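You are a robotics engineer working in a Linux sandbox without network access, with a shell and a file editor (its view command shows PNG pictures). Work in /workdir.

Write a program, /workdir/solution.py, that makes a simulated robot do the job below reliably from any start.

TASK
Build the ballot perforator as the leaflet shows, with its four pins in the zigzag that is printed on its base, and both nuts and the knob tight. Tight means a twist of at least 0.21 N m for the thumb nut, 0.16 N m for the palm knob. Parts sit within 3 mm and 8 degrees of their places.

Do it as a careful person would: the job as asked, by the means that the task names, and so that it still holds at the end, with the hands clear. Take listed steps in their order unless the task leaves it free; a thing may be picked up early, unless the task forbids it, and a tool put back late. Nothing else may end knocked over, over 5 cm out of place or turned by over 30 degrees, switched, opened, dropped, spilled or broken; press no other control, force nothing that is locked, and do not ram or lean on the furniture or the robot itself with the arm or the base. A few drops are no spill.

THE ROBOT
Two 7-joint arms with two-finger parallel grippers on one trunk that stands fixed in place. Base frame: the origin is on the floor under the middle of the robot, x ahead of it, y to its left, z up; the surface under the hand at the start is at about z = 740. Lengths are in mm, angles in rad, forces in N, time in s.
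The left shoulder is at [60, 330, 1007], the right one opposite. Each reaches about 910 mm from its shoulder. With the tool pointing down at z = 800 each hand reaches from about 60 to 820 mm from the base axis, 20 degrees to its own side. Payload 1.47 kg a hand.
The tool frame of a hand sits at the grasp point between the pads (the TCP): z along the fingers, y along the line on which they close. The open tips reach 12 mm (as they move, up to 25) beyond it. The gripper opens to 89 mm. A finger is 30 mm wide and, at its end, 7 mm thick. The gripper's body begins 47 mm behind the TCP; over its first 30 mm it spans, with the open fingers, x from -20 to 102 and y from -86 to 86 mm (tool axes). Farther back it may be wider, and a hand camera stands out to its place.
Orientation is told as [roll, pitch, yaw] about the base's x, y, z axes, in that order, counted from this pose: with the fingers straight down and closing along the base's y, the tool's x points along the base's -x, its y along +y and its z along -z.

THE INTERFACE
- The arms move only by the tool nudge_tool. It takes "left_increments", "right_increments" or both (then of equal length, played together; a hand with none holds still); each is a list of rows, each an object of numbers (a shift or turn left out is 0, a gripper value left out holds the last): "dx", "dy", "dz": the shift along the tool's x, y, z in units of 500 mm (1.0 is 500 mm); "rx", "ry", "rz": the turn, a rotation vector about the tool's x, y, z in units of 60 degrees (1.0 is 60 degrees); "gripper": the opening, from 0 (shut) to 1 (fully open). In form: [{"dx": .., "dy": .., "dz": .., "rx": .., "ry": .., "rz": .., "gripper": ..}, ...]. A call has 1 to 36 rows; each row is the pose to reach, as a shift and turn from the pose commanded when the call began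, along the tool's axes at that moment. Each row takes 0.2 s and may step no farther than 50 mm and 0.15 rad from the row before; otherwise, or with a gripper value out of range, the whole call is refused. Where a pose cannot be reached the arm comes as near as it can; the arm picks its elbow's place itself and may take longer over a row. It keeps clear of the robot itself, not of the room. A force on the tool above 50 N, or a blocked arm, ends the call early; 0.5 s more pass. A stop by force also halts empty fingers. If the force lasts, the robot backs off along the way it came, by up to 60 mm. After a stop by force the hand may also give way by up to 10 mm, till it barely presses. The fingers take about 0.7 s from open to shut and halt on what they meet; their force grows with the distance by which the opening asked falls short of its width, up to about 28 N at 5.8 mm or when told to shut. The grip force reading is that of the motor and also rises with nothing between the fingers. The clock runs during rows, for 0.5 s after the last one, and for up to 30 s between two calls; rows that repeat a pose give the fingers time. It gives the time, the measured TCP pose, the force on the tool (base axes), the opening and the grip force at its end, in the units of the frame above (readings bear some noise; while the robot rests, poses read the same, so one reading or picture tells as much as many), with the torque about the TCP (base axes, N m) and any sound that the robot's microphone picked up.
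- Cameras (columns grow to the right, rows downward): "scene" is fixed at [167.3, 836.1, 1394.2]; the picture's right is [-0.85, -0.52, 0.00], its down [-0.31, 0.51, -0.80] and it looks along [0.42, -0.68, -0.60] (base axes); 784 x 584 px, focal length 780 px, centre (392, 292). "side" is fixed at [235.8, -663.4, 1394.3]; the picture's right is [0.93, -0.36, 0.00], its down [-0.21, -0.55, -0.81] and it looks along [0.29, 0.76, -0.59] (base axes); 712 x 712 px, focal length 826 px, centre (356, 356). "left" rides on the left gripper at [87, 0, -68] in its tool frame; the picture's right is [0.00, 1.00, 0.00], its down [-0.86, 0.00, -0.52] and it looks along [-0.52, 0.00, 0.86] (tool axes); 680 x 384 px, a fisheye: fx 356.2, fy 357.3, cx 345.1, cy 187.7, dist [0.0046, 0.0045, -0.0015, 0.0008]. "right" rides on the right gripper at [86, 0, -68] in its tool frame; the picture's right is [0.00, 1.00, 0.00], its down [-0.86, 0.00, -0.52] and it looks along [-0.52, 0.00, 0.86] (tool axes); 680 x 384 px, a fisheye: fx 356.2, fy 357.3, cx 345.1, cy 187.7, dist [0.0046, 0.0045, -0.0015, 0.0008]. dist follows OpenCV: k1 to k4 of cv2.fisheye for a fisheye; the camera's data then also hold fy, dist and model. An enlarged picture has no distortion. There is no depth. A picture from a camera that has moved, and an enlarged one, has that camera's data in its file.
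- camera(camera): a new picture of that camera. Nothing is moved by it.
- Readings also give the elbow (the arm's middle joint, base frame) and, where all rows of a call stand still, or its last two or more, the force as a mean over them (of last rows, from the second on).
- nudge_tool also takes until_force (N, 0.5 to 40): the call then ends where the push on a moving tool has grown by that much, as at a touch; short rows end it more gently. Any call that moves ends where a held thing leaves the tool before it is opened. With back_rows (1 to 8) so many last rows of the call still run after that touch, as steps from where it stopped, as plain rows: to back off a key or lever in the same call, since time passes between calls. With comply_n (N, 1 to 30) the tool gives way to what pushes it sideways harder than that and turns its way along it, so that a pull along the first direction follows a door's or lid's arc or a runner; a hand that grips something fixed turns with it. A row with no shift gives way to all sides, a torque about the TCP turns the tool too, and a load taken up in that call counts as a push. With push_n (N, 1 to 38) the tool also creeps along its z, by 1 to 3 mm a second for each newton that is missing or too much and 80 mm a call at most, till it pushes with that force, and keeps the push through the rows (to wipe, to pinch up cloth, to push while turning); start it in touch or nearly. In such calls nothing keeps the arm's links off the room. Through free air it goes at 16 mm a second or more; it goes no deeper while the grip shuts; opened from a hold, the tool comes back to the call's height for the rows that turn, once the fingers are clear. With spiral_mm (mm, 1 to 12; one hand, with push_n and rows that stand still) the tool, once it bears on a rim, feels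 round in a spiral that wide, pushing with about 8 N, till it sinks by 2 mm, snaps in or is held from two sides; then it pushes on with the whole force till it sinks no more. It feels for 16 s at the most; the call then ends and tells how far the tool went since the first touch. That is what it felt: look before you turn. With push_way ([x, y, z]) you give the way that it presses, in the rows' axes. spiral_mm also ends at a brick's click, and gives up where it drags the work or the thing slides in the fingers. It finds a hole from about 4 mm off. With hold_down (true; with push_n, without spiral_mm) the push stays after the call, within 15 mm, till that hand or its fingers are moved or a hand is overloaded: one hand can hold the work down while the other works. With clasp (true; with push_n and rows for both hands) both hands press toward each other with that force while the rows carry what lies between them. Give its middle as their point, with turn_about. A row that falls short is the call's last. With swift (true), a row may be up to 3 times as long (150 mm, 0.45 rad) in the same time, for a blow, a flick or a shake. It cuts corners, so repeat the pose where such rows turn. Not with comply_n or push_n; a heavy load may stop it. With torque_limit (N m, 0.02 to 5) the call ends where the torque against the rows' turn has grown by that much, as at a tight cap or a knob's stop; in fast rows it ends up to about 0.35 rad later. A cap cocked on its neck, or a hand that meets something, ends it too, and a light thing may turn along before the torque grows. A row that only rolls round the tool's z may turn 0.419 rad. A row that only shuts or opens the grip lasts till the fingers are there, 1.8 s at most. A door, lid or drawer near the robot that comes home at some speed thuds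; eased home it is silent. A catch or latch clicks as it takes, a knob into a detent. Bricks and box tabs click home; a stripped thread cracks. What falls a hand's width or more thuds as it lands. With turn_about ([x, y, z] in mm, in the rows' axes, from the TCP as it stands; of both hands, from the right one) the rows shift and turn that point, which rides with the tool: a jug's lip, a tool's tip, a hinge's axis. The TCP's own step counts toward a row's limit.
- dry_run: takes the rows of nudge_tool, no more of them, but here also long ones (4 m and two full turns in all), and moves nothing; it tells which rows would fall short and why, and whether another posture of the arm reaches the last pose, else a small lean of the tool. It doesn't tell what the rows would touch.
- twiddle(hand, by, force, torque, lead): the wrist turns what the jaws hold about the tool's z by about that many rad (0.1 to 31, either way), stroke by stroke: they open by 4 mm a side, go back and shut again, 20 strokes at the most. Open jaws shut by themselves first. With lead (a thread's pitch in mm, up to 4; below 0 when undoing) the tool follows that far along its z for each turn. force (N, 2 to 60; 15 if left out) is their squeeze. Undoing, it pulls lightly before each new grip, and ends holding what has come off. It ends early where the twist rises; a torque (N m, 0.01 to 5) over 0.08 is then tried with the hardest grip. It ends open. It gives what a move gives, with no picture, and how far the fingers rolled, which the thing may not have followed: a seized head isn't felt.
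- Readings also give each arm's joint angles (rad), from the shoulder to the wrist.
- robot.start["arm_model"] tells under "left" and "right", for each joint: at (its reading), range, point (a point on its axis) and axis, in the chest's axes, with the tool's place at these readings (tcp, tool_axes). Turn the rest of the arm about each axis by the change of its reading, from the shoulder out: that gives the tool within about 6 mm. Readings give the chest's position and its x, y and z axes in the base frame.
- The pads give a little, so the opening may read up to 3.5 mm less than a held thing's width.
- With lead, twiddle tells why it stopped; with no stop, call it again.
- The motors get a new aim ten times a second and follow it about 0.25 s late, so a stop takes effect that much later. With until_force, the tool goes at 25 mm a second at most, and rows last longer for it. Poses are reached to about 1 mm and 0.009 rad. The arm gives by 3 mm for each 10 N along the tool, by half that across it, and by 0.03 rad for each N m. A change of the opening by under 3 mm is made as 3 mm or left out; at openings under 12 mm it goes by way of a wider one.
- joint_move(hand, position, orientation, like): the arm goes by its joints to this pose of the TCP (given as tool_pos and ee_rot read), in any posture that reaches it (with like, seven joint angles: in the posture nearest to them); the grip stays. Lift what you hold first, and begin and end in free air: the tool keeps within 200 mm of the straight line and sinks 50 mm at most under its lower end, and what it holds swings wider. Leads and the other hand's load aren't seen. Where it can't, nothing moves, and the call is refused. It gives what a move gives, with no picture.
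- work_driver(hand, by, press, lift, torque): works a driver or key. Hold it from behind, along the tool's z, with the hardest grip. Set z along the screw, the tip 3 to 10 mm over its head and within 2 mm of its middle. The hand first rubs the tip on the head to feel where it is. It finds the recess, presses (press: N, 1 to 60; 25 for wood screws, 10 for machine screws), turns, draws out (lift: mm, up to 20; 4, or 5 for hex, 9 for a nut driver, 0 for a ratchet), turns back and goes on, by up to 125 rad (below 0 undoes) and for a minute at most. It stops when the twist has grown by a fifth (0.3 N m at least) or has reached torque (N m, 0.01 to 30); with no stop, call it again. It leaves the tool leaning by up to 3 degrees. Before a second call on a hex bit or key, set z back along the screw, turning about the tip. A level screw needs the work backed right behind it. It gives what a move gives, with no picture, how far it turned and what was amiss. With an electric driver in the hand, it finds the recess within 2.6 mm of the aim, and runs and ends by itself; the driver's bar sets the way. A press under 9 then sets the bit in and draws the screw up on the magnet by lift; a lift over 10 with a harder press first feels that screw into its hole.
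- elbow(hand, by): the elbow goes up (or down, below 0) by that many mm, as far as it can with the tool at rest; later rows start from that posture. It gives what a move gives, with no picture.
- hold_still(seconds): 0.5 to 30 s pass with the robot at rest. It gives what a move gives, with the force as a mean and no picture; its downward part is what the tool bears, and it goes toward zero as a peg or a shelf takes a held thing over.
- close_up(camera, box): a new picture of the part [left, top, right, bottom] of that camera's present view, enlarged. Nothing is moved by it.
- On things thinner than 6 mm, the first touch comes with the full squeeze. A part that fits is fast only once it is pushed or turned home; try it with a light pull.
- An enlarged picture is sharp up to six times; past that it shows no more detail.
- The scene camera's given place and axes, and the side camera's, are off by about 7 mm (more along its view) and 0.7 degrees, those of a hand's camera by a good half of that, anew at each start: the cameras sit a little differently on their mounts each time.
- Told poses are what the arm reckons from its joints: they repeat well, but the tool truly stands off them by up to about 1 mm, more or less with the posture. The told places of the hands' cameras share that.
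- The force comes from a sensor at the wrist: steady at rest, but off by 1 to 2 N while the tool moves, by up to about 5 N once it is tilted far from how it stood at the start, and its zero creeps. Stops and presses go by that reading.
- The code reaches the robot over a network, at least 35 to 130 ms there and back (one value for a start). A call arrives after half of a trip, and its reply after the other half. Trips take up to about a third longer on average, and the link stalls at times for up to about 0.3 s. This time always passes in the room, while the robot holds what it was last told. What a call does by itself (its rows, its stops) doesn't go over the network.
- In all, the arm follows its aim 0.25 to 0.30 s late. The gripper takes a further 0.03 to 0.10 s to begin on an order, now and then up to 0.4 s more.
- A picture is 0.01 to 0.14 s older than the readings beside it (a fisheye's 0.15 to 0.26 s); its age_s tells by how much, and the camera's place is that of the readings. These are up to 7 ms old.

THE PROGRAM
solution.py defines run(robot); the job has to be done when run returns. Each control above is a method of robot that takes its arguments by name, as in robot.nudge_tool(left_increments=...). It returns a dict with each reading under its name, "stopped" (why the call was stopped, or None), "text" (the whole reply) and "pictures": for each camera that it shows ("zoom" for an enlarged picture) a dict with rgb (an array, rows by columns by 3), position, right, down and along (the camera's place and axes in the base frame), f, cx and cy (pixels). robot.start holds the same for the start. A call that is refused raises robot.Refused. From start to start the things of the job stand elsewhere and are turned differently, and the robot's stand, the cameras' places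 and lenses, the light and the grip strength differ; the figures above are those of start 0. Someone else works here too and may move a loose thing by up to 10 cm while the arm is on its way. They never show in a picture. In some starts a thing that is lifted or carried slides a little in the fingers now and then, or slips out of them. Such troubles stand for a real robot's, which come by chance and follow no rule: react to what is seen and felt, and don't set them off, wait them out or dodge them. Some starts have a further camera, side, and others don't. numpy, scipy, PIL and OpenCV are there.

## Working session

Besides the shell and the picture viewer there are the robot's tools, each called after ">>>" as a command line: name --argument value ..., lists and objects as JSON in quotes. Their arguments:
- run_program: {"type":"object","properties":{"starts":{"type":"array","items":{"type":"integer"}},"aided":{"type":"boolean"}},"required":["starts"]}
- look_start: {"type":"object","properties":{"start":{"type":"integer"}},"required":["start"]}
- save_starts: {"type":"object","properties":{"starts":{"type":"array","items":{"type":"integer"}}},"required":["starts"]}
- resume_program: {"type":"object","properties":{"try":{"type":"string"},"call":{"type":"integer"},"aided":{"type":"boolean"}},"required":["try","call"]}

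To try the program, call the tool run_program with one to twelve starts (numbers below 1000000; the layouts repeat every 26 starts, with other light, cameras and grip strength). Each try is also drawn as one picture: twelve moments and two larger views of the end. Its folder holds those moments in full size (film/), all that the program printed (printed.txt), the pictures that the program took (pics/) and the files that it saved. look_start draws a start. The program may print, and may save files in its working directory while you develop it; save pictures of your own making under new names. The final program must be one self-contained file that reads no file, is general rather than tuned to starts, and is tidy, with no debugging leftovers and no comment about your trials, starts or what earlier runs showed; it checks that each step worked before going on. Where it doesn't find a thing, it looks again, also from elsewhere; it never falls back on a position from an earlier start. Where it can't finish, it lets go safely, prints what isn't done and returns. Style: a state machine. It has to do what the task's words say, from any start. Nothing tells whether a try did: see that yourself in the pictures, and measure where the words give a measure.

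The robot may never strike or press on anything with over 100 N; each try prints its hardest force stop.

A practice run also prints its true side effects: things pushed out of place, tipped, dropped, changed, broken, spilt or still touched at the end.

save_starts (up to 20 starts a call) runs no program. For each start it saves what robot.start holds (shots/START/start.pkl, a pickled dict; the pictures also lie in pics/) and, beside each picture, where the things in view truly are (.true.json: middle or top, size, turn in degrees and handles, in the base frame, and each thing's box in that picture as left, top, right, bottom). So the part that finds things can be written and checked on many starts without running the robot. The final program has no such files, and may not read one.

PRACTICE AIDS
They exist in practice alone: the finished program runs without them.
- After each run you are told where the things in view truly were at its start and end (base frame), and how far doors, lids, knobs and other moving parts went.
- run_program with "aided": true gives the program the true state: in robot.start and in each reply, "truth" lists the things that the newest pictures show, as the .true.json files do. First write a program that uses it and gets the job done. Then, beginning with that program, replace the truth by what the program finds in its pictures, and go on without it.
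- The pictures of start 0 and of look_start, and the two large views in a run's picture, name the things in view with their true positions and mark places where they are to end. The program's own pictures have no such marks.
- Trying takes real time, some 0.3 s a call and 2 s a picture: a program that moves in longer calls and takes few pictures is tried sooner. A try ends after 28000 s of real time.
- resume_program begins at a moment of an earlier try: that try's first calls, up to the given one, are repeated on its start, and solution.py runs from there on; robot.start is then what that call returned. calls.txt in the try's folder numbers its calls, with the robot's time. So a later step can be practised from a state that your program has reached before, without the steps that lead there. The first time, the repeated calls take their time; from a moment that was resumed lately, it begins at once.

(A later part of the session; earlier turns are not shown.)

```bash
cd /workdir; cat src/30_shapes.py src/35_parts.py src/50_ground.py src/60_plan.py
```

```text
# ---------------------------------------------------------------------------------------------- solids

CREASE = 0.6  # how much an edge inside the outline counts


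def line(a, b, step, weight):
    """Samples of a straight edge, as rows of point, direction and weight."""
    n = max(1, round(norm(b - a) / step))
    along = (np.arange(n)[:, None] + 0.5) / n
    return np.c_[a + along * (b - a), np.tile(unit(b - a), (n, 1)), np.full(n, weight)]


def circle(centre, radius, step, weight=1.0):
    angles = np.linspace(0, 2 * np.pi, max(10, round(2 * np.pi * radius / step)), endpoint=False)
    out = np.c_[np.cos(angles), np.sin(angles), 0 * angles]
    return np.c_[centre + radius * out, np.cross(Z, out), np.full(len(out), weight)]


def slab(start, way, low, high):
    way = np.where(np.abs(way) < 1e-9, 1e-9, way)
    a, b = (low - start) / way, (high - start) / way
    return np.minimum(a, b), np.maximum(a, b)


class Box:
    """A block between two corners, with rounded edges if it has a fillet."""

    def __init__(self, low, high, fillet=0.0, frame=np.eye(4)):
        low, high = np.minimum(low, high), np.maximum(low, high)
        self.frame, self.half, self.fillet = frame @ pose((low + high) / 2), (high - low) / 2, fillet
        self.hull = carry(self.frame, grid(*[(-1, 1)] * 3) * self.half)

    def entry(self, start, way, grow):
        """How far along rays the solid, grown by some mm, begins (infinite where they miss it)."""
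        near, far = slab(carry(inv(self.frame), start), way @ self.frame[:3, :3], -self.half - grow, self.half + grow)
        near, far = near.max(-1), far.min(-1)
        return np.where((near < far) & (far > 0), near, np.inf)

    def edges(self, eye, step):
        eye, half, rows = carry(inv(self.frame), eye), self.half - self.fillet, []
        for k, (s, t) in itertools.product(range(3), grid((-1, 1), (-1, 1))):
            along, first, second = np.roll(np.eye(3), -k, 0) * [[1], [s], [t]]
            middle = (first + second) * half
            faces = int((eye - middle) @ first > self.fillet) + int((eye - middle) @ second > self.fillet)
            if faces == 1 or (faces == 2 and not self.fillet):
                out = unit(np.cross(along, eye - middle))
                middle = middle + self.fillet * out * np.sign(out @ (first + second))
                rows.append(line(middle - along * half, middle + along * half, step, 1.0 if faces == 1 else CREASE))
        rows = np.concatenate(rows + [np.zeros((0, 7))])
        return np.c_[carry(self.frame, rows[:, :3]), rows[:, 3:6] @ self.frame[:3, :3].T, rows[:, 6]]

    def skin(self, step):
        """Points that cover the surface."""
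        points = grid(*[np.linspace(-1, 1, int(2 * h / step) + 2) for h in self.half])
        return carry(self.frame, points[np.abs(points).max(1) == 1] * self.half)


class Lathe:
    """A turned solid along z; its profile lists (radius, height) from the bottom up."""

    def __init__(self, profile, at=(0, 0), smooth=False):
        self.profile, self.at, self.smooth = np.array(profile, float), np.array([*at, 0.0]), smooth
        self.hull = self.skin(4.0)

    def entry(self, start, way, grow):
        start, first = start - self.at, np.inf
        a = np.sum(way[..., :2] ** 2, -1) + 1e-12
        b, c = np.sum(start[..., :2] * way[..., :2], -1), np.sum(start[..., :2] ** 2, -1)
        for (r0, z0), (r1, z1) in itertools.pairwise(self.profile):
            if z1 > z0:
                root = np.sqrt(np.maximum(b * b - a * (c - ((min if grow < 0 else max)(r0, r1) + grow) ** 2), 0))
                near, far = slab(start[..., 2], way[..., 2], z0 - grow, z1 + grow)
                near, far = np.maximum(near, (-b - root) / a), np.minimum(far, (-b + root) / a)
                first = np.minimum(first, np.where((near < far) & (far > 0), near, np.inf))
        return first

    def edges(self, eye, step):
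        eye, rows = eye - self.at, []
        normals = np.vstack([(0, -1), unit(np.diff(self.profile, axis=0)[:, ::-1] * (1, -1)), (0, 1)])
        for (r, z), below, above in zip(self.profile, normals, normals[1:]):
            ring = circle(Z * z, r, step)
            sight = np.c_[ring[:, :2] @ eye[:2] / r - r, np.full(len(ring), eye[2] - z)]
            faces = (sight @ below > 0).astype(int) + (sight @ above > 0)
            convex = below[0] * above[1] > below[1] * above[0]
            ring[:, 6] = np.choose(faces, (0.0, float(convex), 0.0 if self.smooth else CREASE))
            rows.append(ring[ring[:, 6] > 0])
        for ((r0, z0), (r1, z1)), (out, up) in zip(itertools.pairwise(self.profile), normals[1:]):
            cosine = (r0 - up * (eye[2] - z0) / out) / (norm(eye[:2]) + 1e-9) if out > 0 else 2
            for side in (1, -1) if abs(cosine) < 1 else ():
                spoke = turn(Z, heading(eye) + side * np.arccos(cosine)) @ X
                rows.append(line(r0 * spoke + z0 * Z, r1 * spoke + z1 * Z, step, 1.0))
        return np.concatenate(rows) + np.r_[self.at, 0, 0, 0, 0]

    def skin(self, step):
        rings = [np.linspace(a, b, int(norm(b - a) / step) + 2) for a, b in itertools.pairwise(self.profile)]
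        return np.concatenate([circle(self.at + Z * z, r, step)[:, :3] for r, z in np.unique(np.vstack(rings), axis=0)])


class Marks:
    """Circles (x, y, radius) and a rectangle on a face that looks up or down: holes and print."""

    def __init__(self, height, circles, rectangle=None, facing=1):
        self.height, self.circles, self.rectangle, self.facing = height, circles, rectangle, facing

    def edges(self, eye, step):
        rows = [np.zeros((0, 7))]
        if (eye[2] - self.height) * self.facing > 0.15 * norm(eye):
            rows += [circle(np.array([x, y, self.height]), r, 0.6 * step) for x, y, r in self.circles]
            if self.rectangle:
                corners = grid(*self.rectangle, [self.height])[[0, 1, 3, 2, 0]]
                rows += [line(a, b, step, 1.0) for a, b in itertools.pairwise(corners)]
        return np.concatenate(rows)


# ---------------------------------------------------------------------------------------------- the kit

@dataclass(eq=False)
class Kind:
    """A sort of thing: its shape, its colour and the ways in which it can lie on the table."""
    name: str
    colour: str
    solids: list
    marks: list = field(default_factory=list)
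    rests: list = field(default_factory=lambda: [np.eye(4)])
    width: float = 0.0  # between the pads
    waist: float = 0.0  # the height at which it is gripped
    depths: tuple = ()  # how far below its waist the fingers may reach, the best first

    def __post_init__(self):
        self.hull = np.concatenate([solid.hull for solid in self.solids])
        self.skin = np.concatenate([solid.skin(8.0) for solid in self.solids])
        self.middle = (self.hull.min(0) + self.hull.max(0)) / 2
        self.size = norm(np.ptp(self.hull, axis=0))
        self.round = isinstance(self.solids[0], Lathe)

    def entry(self, where, start, way, grow):
        start, way = carry(inv(where), start), way @ where[:3, :3]
        return np.min([solid.entry(start, way, grow) for solid in self.solids], 0)


TABLE = 740.0
POST_X, POST_TOP, BASE_TOP = 62.0, 105.0, 20.0
PIN_HOLES = grid((-33, -11, 11, 33), (-14, 14))
LABEL_DOTS = grid((-3.85, 15.0, 33.85, 52.7), (-41.85, -32.15))
POST_BORES = [(x, 0, 4.5) for x in (-POST_X, POST_X)]
PIN_TIP = np.array([0, 0, -40.0])


def drilled_plate(name, colour, thickness):
    holes = POST_BORES + [(x, y, 2.8) for x, y in PIN_HOLES]
    return Kind(name, colour, [Box((-75, -26, 0), (75, 26, thickness))], [Marks(thickness, holes)],
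                width=52, waist=thickness / 2, depths=tuple(thickness / 2 - np.array([1.2, 2.2, 3.2, 4.2])))


BASE = Kind("base", "green",
            [Box((-94.8, -49.7, 0), (94.8, 49.7, BASE_TOP), fillet=4)]
            + [Lathe([(4, BASE_TOP), (4, POST_TOP - 2.7), (3, POST_TOP - 0.3)], (x, 0)) for x in (-POST_X, POST_X)],
            [Marks(BASE_TOP, [(x, y, 3.7) for x, y in LABEL_DOTS], ((-65.1, 65.1), (-47.65, -26.35)))])
DIE = drilled_plate("die plate", "grey", 8)
GUIDE = drilled_plate("guide plate", "blue", 10)
CARRIER = drilled_plate("pin plate", "yellow", 8)
PRESS = Kind("press plate", "black",
             [Box((-75, -26, 0), (75, 26, 8)), Lathe([(3, 8), (3, 19), (2.2, 21)])],
             [Marks(8, POST_BORES)], width=52, waist=4, depths=DIE.depths)
SLEEVE = Kind("buffer sleeve", "red", [Lathe([(9.94, 0), (9.94, 18.5), (8.9, 20)])], [Marks(20, [(0, 0, 4.5)])],
              width=20, waist=11, depths=(7, 4, 1))
PIN = Kind("marking pin", "steel", [Lathe([(1.1, -40), (2.5, -37.8), (2.5, -6), (6, -6), (6, 5.8)])],
           rests=[pose(Z * 6.7, turn(Y, rad(83)))], width=12, depths=(6, 5, 4))
NUT = Kind("thumb nut", "yellow", [Lathe([(8, 0), (8, 4.6), (14.7, 4.6), (14.7, 12.8), (13.7, 14)])],
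           [Marks(14, [(0, 0, 4.2)])], width=29.5, waist=8.7, depths=(5.5, 3.5))
KNOB = Kind("palm knob", "black", [Lathe([(9, 0), (9, 14), (18.85, 17.3), (18.85, 26.7), (14, 29.8), (3, 32)], smooth=True)],
            width=38, waist=22, depths=(9, 6))
REST = Kind("plate rest", "wood",
            [Box((56, -75, 0), (68, 75, 12)), Box((-56, -75, 0), (-68, 75, 12)), Box((-56, -12, 0), (56, 12, 4))])
BLOCK = Kind("pin block", "wood", [Box((-90, -22, 0), (90, 22, 30))],
             [Marks(30, [(x, 0, 3.2) for x in (-66, -22, 22, 66)])])
LEAFLET = Kind("leaflet", "paper", [Box((-210, 0, 0), (210, 2, 300), frame=spin(X, rad(-28)))])
PLATES = (DIE, GUIDE, CARRIER, PRESS)


def tip_reach(opening):
    """How far the finger tips stand beyond the TCP: they advance on their links as they close."""
    return np.sqrt(54.7 ** 2 - (opening / 2 - 9.35) ** 2) - 30.04


@functools.cache
def gripper(opening):
    """The hand at an opening, in the tool frame; its first four solids are the fingers."""
    tip, y, sides = tip_reach(opening), opening / 2, (1, -1)
    solids = [Box((-15.5, s * y, tip - 40), (15.5, s * (y + 6.5), tip)) for s in sides]
    solids += [Box((-8, s * (y + 6), tip - 42), (8, s * (y + 13), tip - 8)) for s in sides]
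    for s in sides:
        link = pose((0, s * (y + 10), tip - 46), turn(X, s * rad(45)))
        solids += [Box((-15, s * min(y + 2, 30), -50), (15, s * (y + 16), tip - 39)),
                   Box((-9, -7, -22), (9, 7, 0), frame=link),
                   Box((-6, s * (y + 22), -90), (6, s * min(y + 52, 87), tip - 57))]
    solids += [Box((-25, -51, -90), (25, 51, -47)), Box((-36, -51, -160), (36, 51, -90)),
               Box((-56, -17, -121), (-30, 17, -80)), Box((-45, -55, -235), (45, 55, -160)),
               Box((-13, -13, -28), (13, 13, -2), frame=pose((86, 0, -68), turn(Y, rad(-31)))),
               Box((-70, -6, -28), (0, 6, -16), frame=pose((86, 0, -68), turn(Y, rad(-33))))]
    return Kind("gripper", "black", solids)


@dataclass(eq=False)
class Thing:
    kind: Kind
    pose: np.ndarray

    @property
    def middle(self):
        return carry(self.pose, self.kind.middle)


# ---------------------------------------------------------------------------------------------- room to move

@functools.cache
def gripper_points(opening):
    """Points on the fingers and on the rest of the hand."""
    solids = gripper(opening).solids
    return (np.concatenate([solid.skin(7.0) for solid in solids[:4]]),
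            np.concatenate([solid.skin(13.0) for solid in solids[4:]]))


class Ground:
    """How high things reach over each spot of the table, widened by any margin."""

    # Margin round the fingers, margin round and under the rest of the hand, and the cost of not having them.
    TIERS = ((1, 3, 2, np.inf), (3, 5, 4, 3.0), (5, 9, 7, 0.8), (9, 15, 12, 0.3))
    ARM_RADIUS = 51

    def __init__(self, things):
        self.things, self.origin = things, AREA[0] - 150
        heights = np.full((np.ptp(AREA, axis=0) / CELL + 300 / CELL).astype(int), TABLE, np.float32)
        for thing in things:
            corners = (carry(thing.pose, thing.kind.hull)[:, :2] - self.origin) / CELL
            (i, j), (k, m) = np.clip([corners.min(0) - 1, corners.max(0) + 3], 0, heights.shape).astype(int)
            places = (self.origin + CELL * grid(range(i, k), range(j, m))).reshape(k - i, m - j, 2)
            heights[i:k, j:m] = np.maximum(heights[i:k, j:m], top_heights(thing, places, 1.0) - 1.0)
        self.maps = {1: heights}

    def widened(self, margin):
        if margin not in self.maps:
            shape = cv2.MORPH_RECT if margin > 30 else cv2.MORPH_ELLIPSE
            self.maps[margin] = cv2.dilate(self.maps[1], cv2.getStructuringElement(shape, (margin, margin)))
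        return self.maps[margin]

    def gap(self, points, margin):
        """The least height of a set of points (or of each in a stack) over what lies within a margin of them."""
        heights = self.widened(margin)
        i, j = (np.clip((points[..., k] - self.origin[k]) / CELL + 0.5, 0, heights.shape[k] - 1).astype(int) for k in (0, 1))
        return np.min(points[..., 2] - heights[i, j], -1)

    def crowding(self, tools, opening):
        """A cost for each tool pose that grows as the hand nears things, and is infinite where it meets them."""
        fingers, body = gripper_points(round(opening))
        costs = np.where(self.gap(carry(tools, fingers), 1) > 0.3, 0.0, np.inf)
        free = np.flatnonzero(costs == 0)
        for some in np.array_split(free, len(free) // 200 + 1):
            tips, rest = carry(tools[some], fingers), carry(tools[some], body)
            for near, far, under, cost in self.TIERS:
                costs[some] += np.where((self.gap(tips, near) < 0.3) | (self.gap(rest, far) < under), cost, 0)
        return costs

    def clears_arm(self, arm, postures):
        """Whether forearm and wrist stay clear of things and of the arm's own column."""
        tools, elbows, wrists = arm.forward(postures)
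        flanges = carry(tools, -240 * Z)
        points = np.concatenate([np.linspace(elbows, wrists, 6, axis=1), np.linspace(wrists, flanges, 3, axis=1)], 1)
        column = norm(np.maximum(points[:, 5:] - arm.shoulder, (-np.inf, -np.inf, 0))).min(1)
        return (self.gap(points, self.ARM_RADIUS) > self.ARM_RADIUS) & (column > 160)

    def clears_hand(self, tools, opening, load, margin):
        """Whether the hand and what it carries keep a margin from everything at each of these poses."""
        points = np.concatenate([*gripper_points(round(opening)), load])
        return self.gap(carry(tools, points), margin) > margin

    def free_spots(self, radius):
        """Places on the table that both arms reach, with the most room first."""
        room = ndimage.distance_transform_edt(self.maps[1] <= TABLE) * CELL
        places = grid(np.arange(330, 660, 20), np.arange(-300, 600, 20))
        room = room[tuple(((places - self.origin) / CELL).astype(int).T)]
        merit = np.minimum(room, radius + 70) - 0.08 * norm(places - (470, 60))
        return [places[k] for k in np.argsort(-merit) if room[k] > radius + 15]


# ---------------------------------------------------------------------------------------------- planning

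STANDOFF = 55.0  # how far before a grip the hand takes its last look
RELEASE = 9.0  # by how much the fingers open to let go


@dataclass
class Reach:
    """A hand's pose for taking or leaving a thing."""
    hand: Hand
    tool: np.ndarray
    joints: np.ndarray
    cost: float
    index: int  # of the candidate that it was chosen from
    opening: float = 0.0


def grip_frames(thing):
    """Frames at a thing's waist, y along a line on which the fingers can close and z downward, and their costs."""
    kind, axes = thing.kind, thing.pose[:3, :3]
    waist = carry(thing.pose, kind.waist * Z)
    if kind.round:
        level = np.cross(axes[:, 2], Z if abs(axes[2, 2]) < 0.99 else X)
        closing = turn(axes[:, 2], rad(np.arange(0, 360, 15 if abs(axes[2, 2]) > 0.7 else 7.5))) @ unit(level)
        closing = closing[np.abs(closing[:, 2]) < 0.4]
        down = unit(closing * closing[:, 2:] - Z)
        return pose(waist, np.stack([np.cross(closing, down), closing, down], -1)), 4 * np.abs(closing[:, 2])
    along, roll, half = grid((0, -10, 10, -22, 22, -36, 36), rad([0, -7, 7, -14, 14]), (0, np.pi)).T
    frames = pose(waist + along[:, None] * axes[:, 0], axes @ turn(X, roll) @ turn(Z, half) @ DOWN)
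    return frames, (along / 16) ** 2 + 14 * np.abs(roll)


def grips(thing):
    """Tool poses that grip a thing, and a cost for how weakly each one holds it."""
    kind, (frames, frame_costs) = thing.kind, grip_frames(thing)
    pitch, side, depth = grid(rad([0, -8, 8, -16, 16, -24, 24, 32, 40, 48, 56]), (0, -6, 6, -11, 11), kind.depths).T
    bite = (depth - (15.5 + side * np.sign(pitch)) * np.abs(np.sin(pitch))) / np.cos(pitch)
    offsets = pose(rotation=turn(Y, pitch)) @ pose(np.c_[-side, 0 * side, bite - tip_reach(kind.width)])
    costs = 1.2 * np.abs(pitch) + 0.02 * np.abs(side) + 0.35 * np.maximum(kind.depths[0] - np.minimum(bite, depth), 0)
    firm = bite > (2.0 if kind.round else -0.5)
    return (frames[:, None] @ offsets[firm]).reshape(-1, 4, 4), (frame_costs[:, None] + costs[firm]).ravel()


def reaches(hand, ground, tools, costs, also=()):
    """The cheaper candidates that an arm can take up, the cheapest first; `also` lists poses passed on the way."""
    order = np.flatnonzero(np.isfinite(costs) & (norm(carry(tools, -240 * Z) - hand.arm.shoulder) < 770))
    order, found = order[np.argsort(costs[order])], []
    for chosen in np.array_split(order, len(order) // 200 + 1):
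        postures, strain = hand.arm.postures(tools[chosen], hand.joints, 0.02)
        fine = np.isfinite(strain) & ground.clears_arm(hand.arm, postures)
        chosen, postures, total = chosen[fine], postures[fine], (costs[chosen] + 0.6 * strain)[fine]
        for passed in also:
            total += 0.4 / len(also) * hand.arm.postures(passed[chosen], postures, 1.0)[1]
        found += [Reach(hand, tools[k], q, cost, k) for k, q, cost in zip(chosen, postures, total) if cost < np.inf]
        if len(found) > 100:
            break
    return sorted(found, key=lambda reach: reach.cost)


def ways_to_take(hands, ground, thing):
    """All ways to grip a thing where it lies, the cheapest first."""
    tools, costs = grips(thing)
    wide, narrow = thing.kind.width + 12, thing.kind.width + 6
    options = np.array([ground.crowding(tools, wide), ground.crowding(tools, narrow) + 0.7])
    costs = costs + options.min(0)
    free = np.isfinite(costs)
    costs[free] += 0.3 * ground.crowding(backed(tools[free], STANDOFF), wide)
    ways = [way for hand in hands for way in reaches(hand, ground, tools, costs, [backed(tools, STANDOFF), raised(tools, 35)])]
    for way in ways:
        way.opening = (wide, narrow)[options[:, way.index].argmin()]
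    return sorted(ways, key=lambda way: way.cost)


def spins(kind):
    """The turns about its own z that leave a thing the same."""
    return spin(Z, rad(np.arange(0, 360, 15 if kind.round else 180)))


def way_to_leave(hand, ground, load, targets, rise):
    """The cheapest way to bring a load to one of some poses from a height above it, or None.

    A pin may be let go above its seat, as far as its shank is in the hole.
    """
    tools = targets @ inv(load.pose)
    costs = ground.crowding(tools, load.kind.width + RELEASE) + np.where(tools[:, 2, 2] > 0.02, np.inf, 0)
    if load.kind is PIN:
        drops = np.arange(0, 19, 3.0)
        options = np.array([ground.crowding(raised(tools, drop), PIN.width + RELEASE) + 0.08 * drop for drop in drops])
        costs = options.min(0) + np.where(tools[:, 2, 2] > 0.02, np.inf, 0)
        tools = pose(drops[options.argmin(0), None] * Z) @ tools
    return next(iter(reaches(hand, ground, tools, costs, [raised(tools, rise)])), None)


def hold_cost(load):
    """What it costs to fit a part that is held so: screws need the tool's axis, a pin's tip has to be in view."""
    axis = load.pose[:3, 2]
    if load.kind in (NUT, KNOB):
        return 0.0 if angle_between(axis, -Z) < rad(4) and abs(carry(load.pose, load.kind.waist * Z)[0]) < 3 else np.inf
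    return 1.5 if load.kind is PIN and axis[0] < -0.2 else 0.0


def best_pair(takes, ground, thing, targets, rise):
    """Of ways to take a thing, the one that is cheapest together with a way to leave it at a target, and that cost."""
    best, least, known = None, np.inf, {}
    for take in takes:
        if take.cost + 0.3 > least or len(known) > 40:
            break
        load = Thing(thing.kind, inv(take.tool) @ thing.pose)
        cost = take.cost + hold_cost(load)
        if cost < least:
            key = (take.hand, *np.rint(place(load.pose) / 3), *np.rint(20 * load.pose[:3, 2]))
            if key not in known:
                known[key] = way_to_leave(take.hand, ground, load, targets, rise)
            if known[key] and cost + known[key].cost < least:
                best, least = take, cost + known[key].cost
    return best, least


def viewpoint(hands, ground, thing, distance, bearing=None, lean=0.2):
    """A pose from which a camera sees a thing well, if possible with the tool at a bearing and lean."""
    bearings, leans, distances = grid(rad(np.arange(0, 360, 20)), rad(np.arange(-20, 61, 10)), distance + np.array([0, 50, 110])).T
    costs = 2 * np.abs(leans - lean) + (distances - distance) / 60
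    if bearing is not None:
        costs += 2 * np.abs(wrap(bearings - bearing))
    ways = []
    for hand in hands:
        tools = np.array([hand.facing(thing.middle, *row) for row in zip(bearings, leans, distances)])
        sight = np.linspace(thing.middle + 12 * Z, carry(tools, place(hand.camera.mount)), 40, axis=1)
        hidden = Ground([other for other in ground.things if other is not thing]).gap(sight, 3) < 0
        ways += reaches(hand, ground, tools, costs + 3 * hidden + np.where(hand.clear(ground, tools, 19), 0, np.inf))[:1]
    if not ways:
        raise Setback(f"no camera can be brought to the {thing.kind.name}")
    return min(ways, key=lambda way: way.cost)
```

```bash
cd /workdir; cat src/40_vision.py src/45_finding.py
```

```text
# ---------------------------------------------------------------------------------------------- pictures

@dataclass
class Camera:
    """A hand's camera: where it is said to sit, where it was measured to sit, and how it sees the table's colour."""
    told: np.ndarray
    mount: np.ndarray
    table_hue: np.ndarray = None


def log_colours(rgb, floor):
    """Lightness, redness and blueness on a log scale, so that shade changes the first one only."""
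    red, green, blue = np.moveaxis(np.log(rgb.astype(np.float32) + floor), -1, 0)
    return np.dstack([(red + green + blue) / 3, red - green, blue - green])


def sample(image, pixels):
    pixels = pixels.astype(np.float32)
    return cv2.remap(image, pixels[..., 0], pixels[..., 1], cv2.INTER_LINEAR, borderMode=cv2.BORDER_REPLICATE)


class View:
    """One enlarged picture of a hand's camera."""

    def __init__(self, picture, camera, tool, opening):
        self.rgb, self.f = picture["rgb"], picture["f"]
        self.centre = np.array([picture["cx"], picture["cy"]]) - 0.5
        self.camera, self.tool = camera, tool
        self.fingers = Thing(Kind("fingers", "black", gripper(round(opening)).solids[:11]), tool)
        self.colours = log_colours(self.rgb, 14.0)

    @property
    def pose(self):
        return self.tool @ self.camera.mount

    def project(self, points):
        local = carry(inv(self.pose), points)
        return self.centre + self.f * local[..., :2] / np.maximum(local[..., 2:], 1.0)

    def rays(self, pixels):
        return np.concatenate([(pixels - self.centre) / self.f, np.ones_like(pixels[..., :1])], -1) @ self.pose[:3, :3].T

    def holds(self, pixels, border=4):
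        return np.all((pixels > border) & (pixels < np.array(self.rgb.shape[1::-1]) - 1 - border), -1)


def visible_edges(thing, eye, others, step):
    """Samples of the edges of a thing that can be seen from a point: places, directions and weights."""
    kind, local = thing.kind, carry(inv(thing.pose), eye)
    rows = np.concatenate([item.edges(local, step) for item in kind.solids + kind.marks])
    points = carry(thing.pose, rows[:, :3])
    way, far = unit(points - eye), norm(points - eye)
    free = kind.entry(thing.pose, eye, way, -0.15) > far
    for other in others:
        offset = other.middle - eye
        if other is not thing and np.any(norm(np.cross(way, offset)) < other.kind.size / 2 + 2):
            free &= other.kind.entry(other.pose, eye, way, 0.7) > far - 2.5
    return points[free], rows[free, 3:6] @ thing.pose[:3, :3].T, rows[free, 6]


def motion(points, normals, frame):
    """How far samples move across their edges for a small shift and turn in a frame's axes."""
    normals = normals @ frame[:3, :3]
    return np.c_[normals, np.cross(carry(inv(frame), points), normals)]


class Probe:
    """The edges that a picture shows within some mm to either side of a thing's expected edges."""

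    def __init__(self, thing, view, others, reach):
        eye = place(view.pose)
        points, ways, weights = visible_edges(thing, eye, [*others, view.fingers], thing.kind.size / 60)
        pixels = view.project(points)
        inside = view.holds(pixels)
        points, ways, pixels, self.weights = points[inside], ways[inside], pixels[inside], weights[inside]
        self.view, self.points, self.normals = view, points, unit(np.cross(ways, points - eye))
        self.pixel = carry(inv(view.pose), thing.middle)[2].clip(30) / view.f
        self.step = max(0.7 * self.pixel, reach / 40)
        count = int(reach / self.step) + 7
        self.offsets = np.arange(-count, count + 1) * self.step
        self.strength = self.found = np.zeros((0, len(self.offsets)))
        if len(points):
            self.scan(pixels, unit(view.project(points + 0.1 * ways) - pixels))

    def scan(self, pixels, along):
        across = along[:, ::-1] * (1, -1)
        across = across * np.sum((self.view.project(self.points + self.normals) - pixels) * across, 1)[:, None]
        coarse = self.step / self.pixel
        image = cv2.GaussianBlur(self.view.colours, (0, 0), 0.5 * coarse) if coarse > 1.2 else self.view.colours
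        spots = pixels[:, None] + self.offsets[:, None] * across[:, None]
        profile = np.mean([sample(image, spots + k * along[:, None]) for k in (-3, -1.5, 0, 1.5, 3)], 0)
        sharp, soft = (ndimage.gaussian_filter1d(profile, width, 1, order=1) for width in (1.2, 4.0))
        slope = norm((sharp - soft) * (1, 1.5, 1.5)) * (np.sum(sharp * (sharp - soft), -1) > 0)
        before, after = np.roll(slope, 1, 1), np.roll(slope, -1, 1)
        peak = (slope > before) & (slope >= after) & self.view.holds(spots, 2)
        peak[:, :3] = peak[:, -3:] = False
        above_noise = np.maximum(slope - 0.003, 0)
        self.strength = peak * above_noise / (above_noise + 0.012)
        self.found = self.offsets + peak * self.step * (after - before) / (4 * slope - 2 * before - 2 * after + 1e-9)

    def nearest(self, expected, tolerance):
        """For each sample the most likely edge near its expected offset, and how much it counts."""
        tolerance = max(tolerance, 0.8 * self.pixel)
        merit = self.strength * np.exp(-0.5 * ((self.found - np.reshape(expected, (-1, 1))) / tolerance) ** 2)
        rows, best = np.arange(len(merit)), merit.argmax(1)
        return self.found[rows, best], merit[rows, best] * self.weights

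    def merits(self, shifts, tolerance):
        """The support for each of many sets of offsets."""
        span = np.arange(-int(2.5 * tolerance / self.step) - 1, int(2.5 * tolerance / self.step) + 2)
        bell = -0.5 * (span * self.step / max(tolerance, self.step)) ** 2
        table = np.exp(ndimage.grey_dilation(np.log(self.strength + 1e-3), structure=bell[None]))
        table[:, [0, -1]] = 0
        columns = np.clip(np.rint((shifts - self.offsets[0]) / self.step), 0, table.shape[1] - 1).astype(int)
        return table[np.arange(len(table)), columns] @ self.weights


EDGE_NOISE = 0.5  # mm; more than one sample's scatter, since neighbours err together


def settle(probes, motions, start, spread, pull, tolerances):
    """Robust least squares: the change that brings the samples onto edges, drawn lightly toward `pull`."""
    change = start
    for tolerance in tolerances:
        normal, right = np.diag(spread ** -2.0), pull / spread ** 2
        for probe, rates in zip(probes, motions):
            found, weight = probe.nearest(rates @ change, tolerance)
            normal = normal + rates.T * weight @ rates / EDGE_NOISE ** 2
            right = right + rates.T * weight @ found / EDGE_NOISE ** 2
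        change = np.linalg.solve(normal, right)
    return change


def search(probes, motions, spread, reach):
    """A narrowing random search for the change with the most support."""
    random = np.random.default_rng(0)
    changes = random.normal(size=(700, len(spread))) * spread * random.uniform(0, 1.2, (700, 1))
    for tolerance in reach * np.geomspace(0.16, 0.04, 6):
        merit = sum(probe.merits(changes @ rates.T, tolerance) for probe, rates in zip(probes, motions))
        merit = merit * (1 - 0.004 * np.sum((changes / spread) ** 2, 1))
        best = changes[np.argsort(-merit)[:30]]
        a, b, c = best[random.integers(30, size=(3, 400))]
        changes = np.vstack([best, a + (b - c) * random.uniform(0, 0.8, (400, len(spread)))])
    return best[0]


def support(probes):
    """The share of the expected edges that the pictures show, from 0 to 1."""
    return (sum(probe.nearest(0.0, 0.35)[1].sum() for probe in probes)
            / (sum(probe.weights.sum() for probe in probes) + 5))


def fit(thing, views, others, reach, spread, axes=np.eye(3)):
    """The pose near a thing's own that best explains the pictures, and its support.

    spread says how far it may be off (three shifts, three turns in degrees, along the given axes).
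    """
    spread = np.r_[spread[:3], rad(spread[3:])] + 1e-5
    trial, total = Thing(thing.kind, thing.pose), np.zeros(6)
    others = [other for other in others if other is not thing]
    for share in (1.0, 0.4, 0.15, 0.0):
        near = max(share * reach, 1.0)
        probes = [Probe(trial, view, others, near) for view in views]
        frame = pose(trial.middle, axes)
        motions = [motion(probe.points, probe.normals, frame) for probe in probes]
        change = search(probes, motions, share * spread, near) if near > 1 else np.zeros(6)
        change = settle(probes, motions, change, spread, -total, [max(0.3, 0.06 * near)] * 2 + [0.2] * 2)
        trial.pose, total = frame @ twist(change) @ inv(frame) @ trial.pose, total + change
    return trial.pose, support([Probe(trial, view, others, 1.0) for view in views])


ARM_ERROR = np.r_[[0.25] * 3, [0.001] * 3]  # how far a told pose of a hand may be from the true one


def calibrate(camera, thing, views, others):
    """Finds where a camera truly sits, and where a thing on the table stands that it saw from several sides.

    Returns how far each useful view still misses the thing.
    """
    spread = np.r_[3.5, 3.5, 8.0, [0.008] * 3, 10, 10, 0.5, 1e-5, 1e-5, 0.1]
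    marks = []
    for view in views:
        seen, quality = fit(thing, [view], others, 20, (7, 7, 5, 0.6, 0.6, 2))
        probe = Probe(Thing(thing.kind, seen), view, [other for other in others if other is not thing], 1.0)
        found, weight = probe.nearest(0.0, 0.3)
        if quality > 0.4:
            edge = probe.points + found[:, None] * probe.normals
            marks.append((view, carry(inv(seen), probe.points), carry(inv(view.pose), edge),
                          probe.normals @ view.pose[:3, :3], weight / EDGE_NOISE ** 2))
    misses = np.zeros(len(marks))
    for tolerance in (50, 50, 2, 1, 0.5, 0.5):
        moved = inv(camera.told) @ camera.mount
        total = np.r_[place(moved), rotvec(moved), 0, 0, thing.pose[2, 3] - TABLE, 0, 0, 0]
        normal, right = np.diag(spread ** -2.0), -total / spread ** 2
        for k, (view, model, edge, normals, weight) in enumerate(marks):
            points, normals = carry(thing.pose, model), normals @ view.pose[:3, :3].T
            miss = np.sum((carry(view.pose, edge) - points) * normals, 1)
            rows = np.c_[-motion(points, normals, view.pose), motion(points, normals, thing.pose), miss]
            sums = rows.T * weight @ rows
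            slack = np.diag((ARM_ERROR * (1 + (misses[k] / tolerance) ** 2)) ** -2.0)
            sums -= sums[:, :6] @ np.linalg.solve(sums[:6, :6] + slack, sums[:6])
            normal, right = normal + sums[:12, :12], right + sums[:12, 12]
            misses[k] = np.sqrt(np.average(miss ** 2, weights=weight))
        change = np.linalg.solve(normal, right)
        camera.mount, thing.pose = camera.mount @ twist(change[:6]), thing.pose @ twist(change[6:])
    return misses


# ---------------------------------------------------------------------------------------------- finding things

# Redness and blueness against the table's, and how much they scatter.
HUES = {"table": (0, -0.01, 0.05), "grey": (-0.04, 0.15, 0.065), "green": (-0.26, 0, 0.065), "wood": (0.19, -0.15, 0.05),
        "yellow": (0.17, -0.8, 0.12), "blue": (-0.68, 0.66, 0.12), "red": (0.95, 0.05, 0.12)}


def smooth_colours(view):
    return log_colours(cv2.resize(cv2.GaussianBlur(view.rgb.astype(np.float32), (0, 0), 1.0), None, fx=0.5, fy=0.5), 4.0)


def table_hue(views):
    """The commonest colour of pictures that show mostly the table."""
    hues = np.concatenate([smooth_colours(view)[::3, ::3, 1:].reshape(-1, 2) for view in views])
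    hue = np.median(hues, 0)
    for radius in (0.1, 0.06, 0.04, 0.04):
        hue = np.median(hues[norm(hues - hue) < radius], 0)
    return hue


def colour_masks(view):
    """For each colour of the kit the pixels that show it, at half the picture's size."""
    colours = smooth_colours(view)
    light, hue = colours[..., 0], colours[..., 1:] - view.camera.table_hue
    nearest = np.argmin([norm(hue - (a, b)) / scatter for a, b, scatter in HUES.values()], 0)
    masks = {name: (nearest == k).astype(np.float32) for k, name in enumerate(HUES)}
    table = masks["table"] * (light > np.median(light) - 1.0)
    ambient = (sum(share * cv2.blur(light * table, (n, n)) for n, share in ((61, 1), (201, 0.05)))
               / sum(share * cv2.blur(table, (n, n)) + 1e-6 for n, share in ((61, 1), (201, 0.05))))
    dark = np.clip((ambient - light - 0.45) / 0.4, 0, 1)
    plain = masks["table"] + masks["grey"]
    masks.update(paper=1 - masks["table"] - masks["wood"], steel=plain * np.clip((hue[..., 1] - 0.03) / 0.05, 0, 1),
                 black=np.maximum(masks["grey"] * dark, plain * (light < ambient - 1.3)), grey=masks["grey"] * (1 - dark),
                 lit=np.clip(np.exp(2 * (ambient - np.median(ambient))), 0.15, 1))
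    return {name: mask.astype(np.float32) for name, mask in masks.items()}


def unhidden(view, things):
    """The pixels, at half size, that show neither the fingers nor any of these things."""
    mask = np.ones_like(colour_masks(view)["lit"])
    for thing in [view.fingers, *things]:
        for solid in thing.kind.solids:
            points = carry(thing.pose, solid.skin(25.0))
            points = points[carry(inv(view.pose), points)[:, 2] > 15]
            if len(points) > 2:
                outline = cv2.convexHull(np.rint(view.project(points) / 2).astype(np.int32))
                cv2.fillConvexPoly(mask, outline, 0)
                cv2.polylines(mask, [outline], True, 0, 8 if thing.kind.size > 100 else 5)
    return mask


CELL = 2.0
AREA = np.array([[236.0, -420.0], [1020.0, 710.0]])  # the table's top


def evidence(views, colour, height, known):
    """A map of the table at a height: 1 where the pictures show a colour, -1 where they do not, 0 where unseen."""
    shape = tuple(int(n) for n in np.ptp(AREA, axis=0)[::-1] / CELL)
    plane = np.array([[0, CELL, AREA[0, 0]], [CELL, 0, AREA[0, 1]], [0, 0, height], [0, 0, 1]])
    total = np.zeros((*shape[::-1], 2), np.float32)
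    for view in views:
        masks = colour_masks(view)
        weight = unhidden(view, known) * masks["lit"]
        lens = np.array([[view.f / 2, 0, view.centre[0] / 2], [0, view.f / 2, view.centre[1] / 2], [0, 0, 1]])
        warp = lens @ inv(view.pose)[:3] @ plane
        ahead = warp[2, 0] * np.arange(shape[0]) + warp[2, 1] * np.arange(shape[1])[:, None] + warp[2, 2]
        seen = cv2.warpPerspective(np.dstack([(2 * masks[colour] - 1) * weight, weight]), warp, shape,
                                   flags=cv2.INTER_LINEAR | cv2.WARP_INVERSE_MAP)
        total += seen * ((ahead > 20) & (ahead < 600))[..., None]
    return total[..., 0] / (total[..., 1] + 0.05)


def top_heights(thing, places, grow=0.0):
    """How high a thing reaches over places (x, y); minus infinity beside it."""
    above = np.concatenate([places, np.full_like(places[..., :1], 2000.0)], -1)
    return 2000.0 - thing.kind.entry(thing.pose, above, np.broadcast_to(-Z, above.shape), grow)


@functools.cache
def stencils(kind):
    """For each way to lie and each heading: the pose over the origin, its usual height and its footprint."""
    steps = np.arange(-int(kind.size / 2 / CELL) - 5, int(kind.size / 2 / CELL) + 6) * CELL
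    places = grid(steps, steps).reshape(len(steps), -1, 2)
    out = []
    for rest in kind.rests:
        headings = np.arange(0, 360, 5 if kind.size > 100 else 10)
        for angle in [0] if kind.round and abs(rest[2, 2]) > 0.99 else headings:
            where = spin(Z, rad(angle)) @ rest
            where[:2, 3] -= carry(where, kind.middle)[:2]
            heights = top_heights(Thing(kind, where), places)
            inside = (heights > 0) & (heights < 45)
            ring = ndimage.binary_dilation(inside, iterations=4) & ~ndimage.binary_dilation(heights > 0)
            out.append((where, 4 * round(np.median(heights[inside]) / 4),
                        (inside / inside.sum() - ring / ring.sum()).astype(np.float32) / 2))
    return out


def likely_places(kind, views, known, count):
    """The poses at which a kind's footprint best covers its colour, with a score up to 1."""
    maps = {height: evidence(views, kind.colour, TABLE + height, known) for height in {s[1] for s in stencils(kind)}}
    scores = np.array([cv2.filter2D(maps[height], -1, stencil, borderType=cv2.BORDER_CONSTANT)
                       for _, height, stencil in stencils(kind)])
    best, apart = scores.max(0), int(0.3 * kind.size / CELL)
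    for _ in range(count):
        i, j = np.unravel_index(best.argmax(), best.shape)
        if best[i, j] < 0.3:
            return
        yield pose([*(AREA[0] + CELL * np.array([i, j])), TABLE]) @ stencils(kind)[scores[:, i, j].argmax()][0], best[i, j]
        best[max(i - apart, 0):i + apart + 1, max(j - apart, 0):j + apart + 1] = 0


def best_views(thing, views, others, count):
    """The pictures that show most of a thing's edges."""
    shown = [view.holds(view.project(visible_edges(thing, place(view.pose), [*others, view.fingers], thing.kind.size / 20)[0]))
             .sum() for view in views]
    return [views[k] for k in np.argsort(shown)[::-1][:count] if shown[k] > 0.4 * max(shown)]


def measure(thing, views, others, slack):
    """Fits a thing that lies somewhere, given how many mm it may be off."""
    if thing.kind in PLATES:
        return fit(thing, views, others, 3 * slack, slack * np.array([1, 1, 1.2, 2.2, 1, 0.8]), thing.pose[:3, :3])
    upright = thing.kind.round and abs(thing.pose[2, 2]) > 0.99
    yaw = 0 if upright else 100 * slack / thing.kind.size
    return fit(thing, views, others, 3 * slack, (slack, slack, 0.3, 0, 0, yaw))


def guesses(kind, where):
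    """The poses that look alike from above."""
    if kind is BASE:
        return [where, where @ spin(Z, np.pi)]
    if kind in PLATES:
        return [where] + [raised(where, 11) @ spin(X, rad(roll)) for roll in (-16, 0, 16)]
    return [where]


SURE = 0.45  # the least support of a thing that is really there


def find(kind, views, known, count):
    """Up to so many things of a kind that the pictures show, besides the things known."""
    found = []
    for where, score in likely_places(kind, views, known, 2 * count + 2):
        if sum(merit > 0.7 * score for merit, _ in found) >= count:
            break
        chosen = best_views(Thing(kind, where), views, known, 3)
        if chosen:
            slack = 2.5 if kind.round else 5
            where, _ = max((measure(Thing(kind, guess), chosen, known, slack) for guess in guesses(kind, where)),
                           key=lambda result: result[1])
            quality = max(measure(Thing(kind, where), [view], known, 1.5)[1] for view in chosen)
            if quality > SURE:
                found.append((score * quality, Thing(kind, where)))
    return [thing for _, thing in sorted(found, key=lambda pair: -pair[0])[:count]]


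def read_zigzag(base, views):
    """The holes whose dots are red on the base's label, or None if that is not clear in each column."""
    dots, redness = carry(base.pose, np.c_[LABEL_DOTS, np.full(8, BASE_TOP)]), []
    for view in views:
        pixels = view.project(dots)
        if view.holds(pixels).all():
            redness.append(sample(view.colours, pixels[None])[0, :, 1])
    lead = np.diff(np.median(redness, 0).reshape(4, 2))[:, 0] if redness else np.zeros(4)
    return PIN_HOLES[2 * np.arange(4) + (lead > 0)] if np.all(np.abs(lead) > 0.25) else None
```

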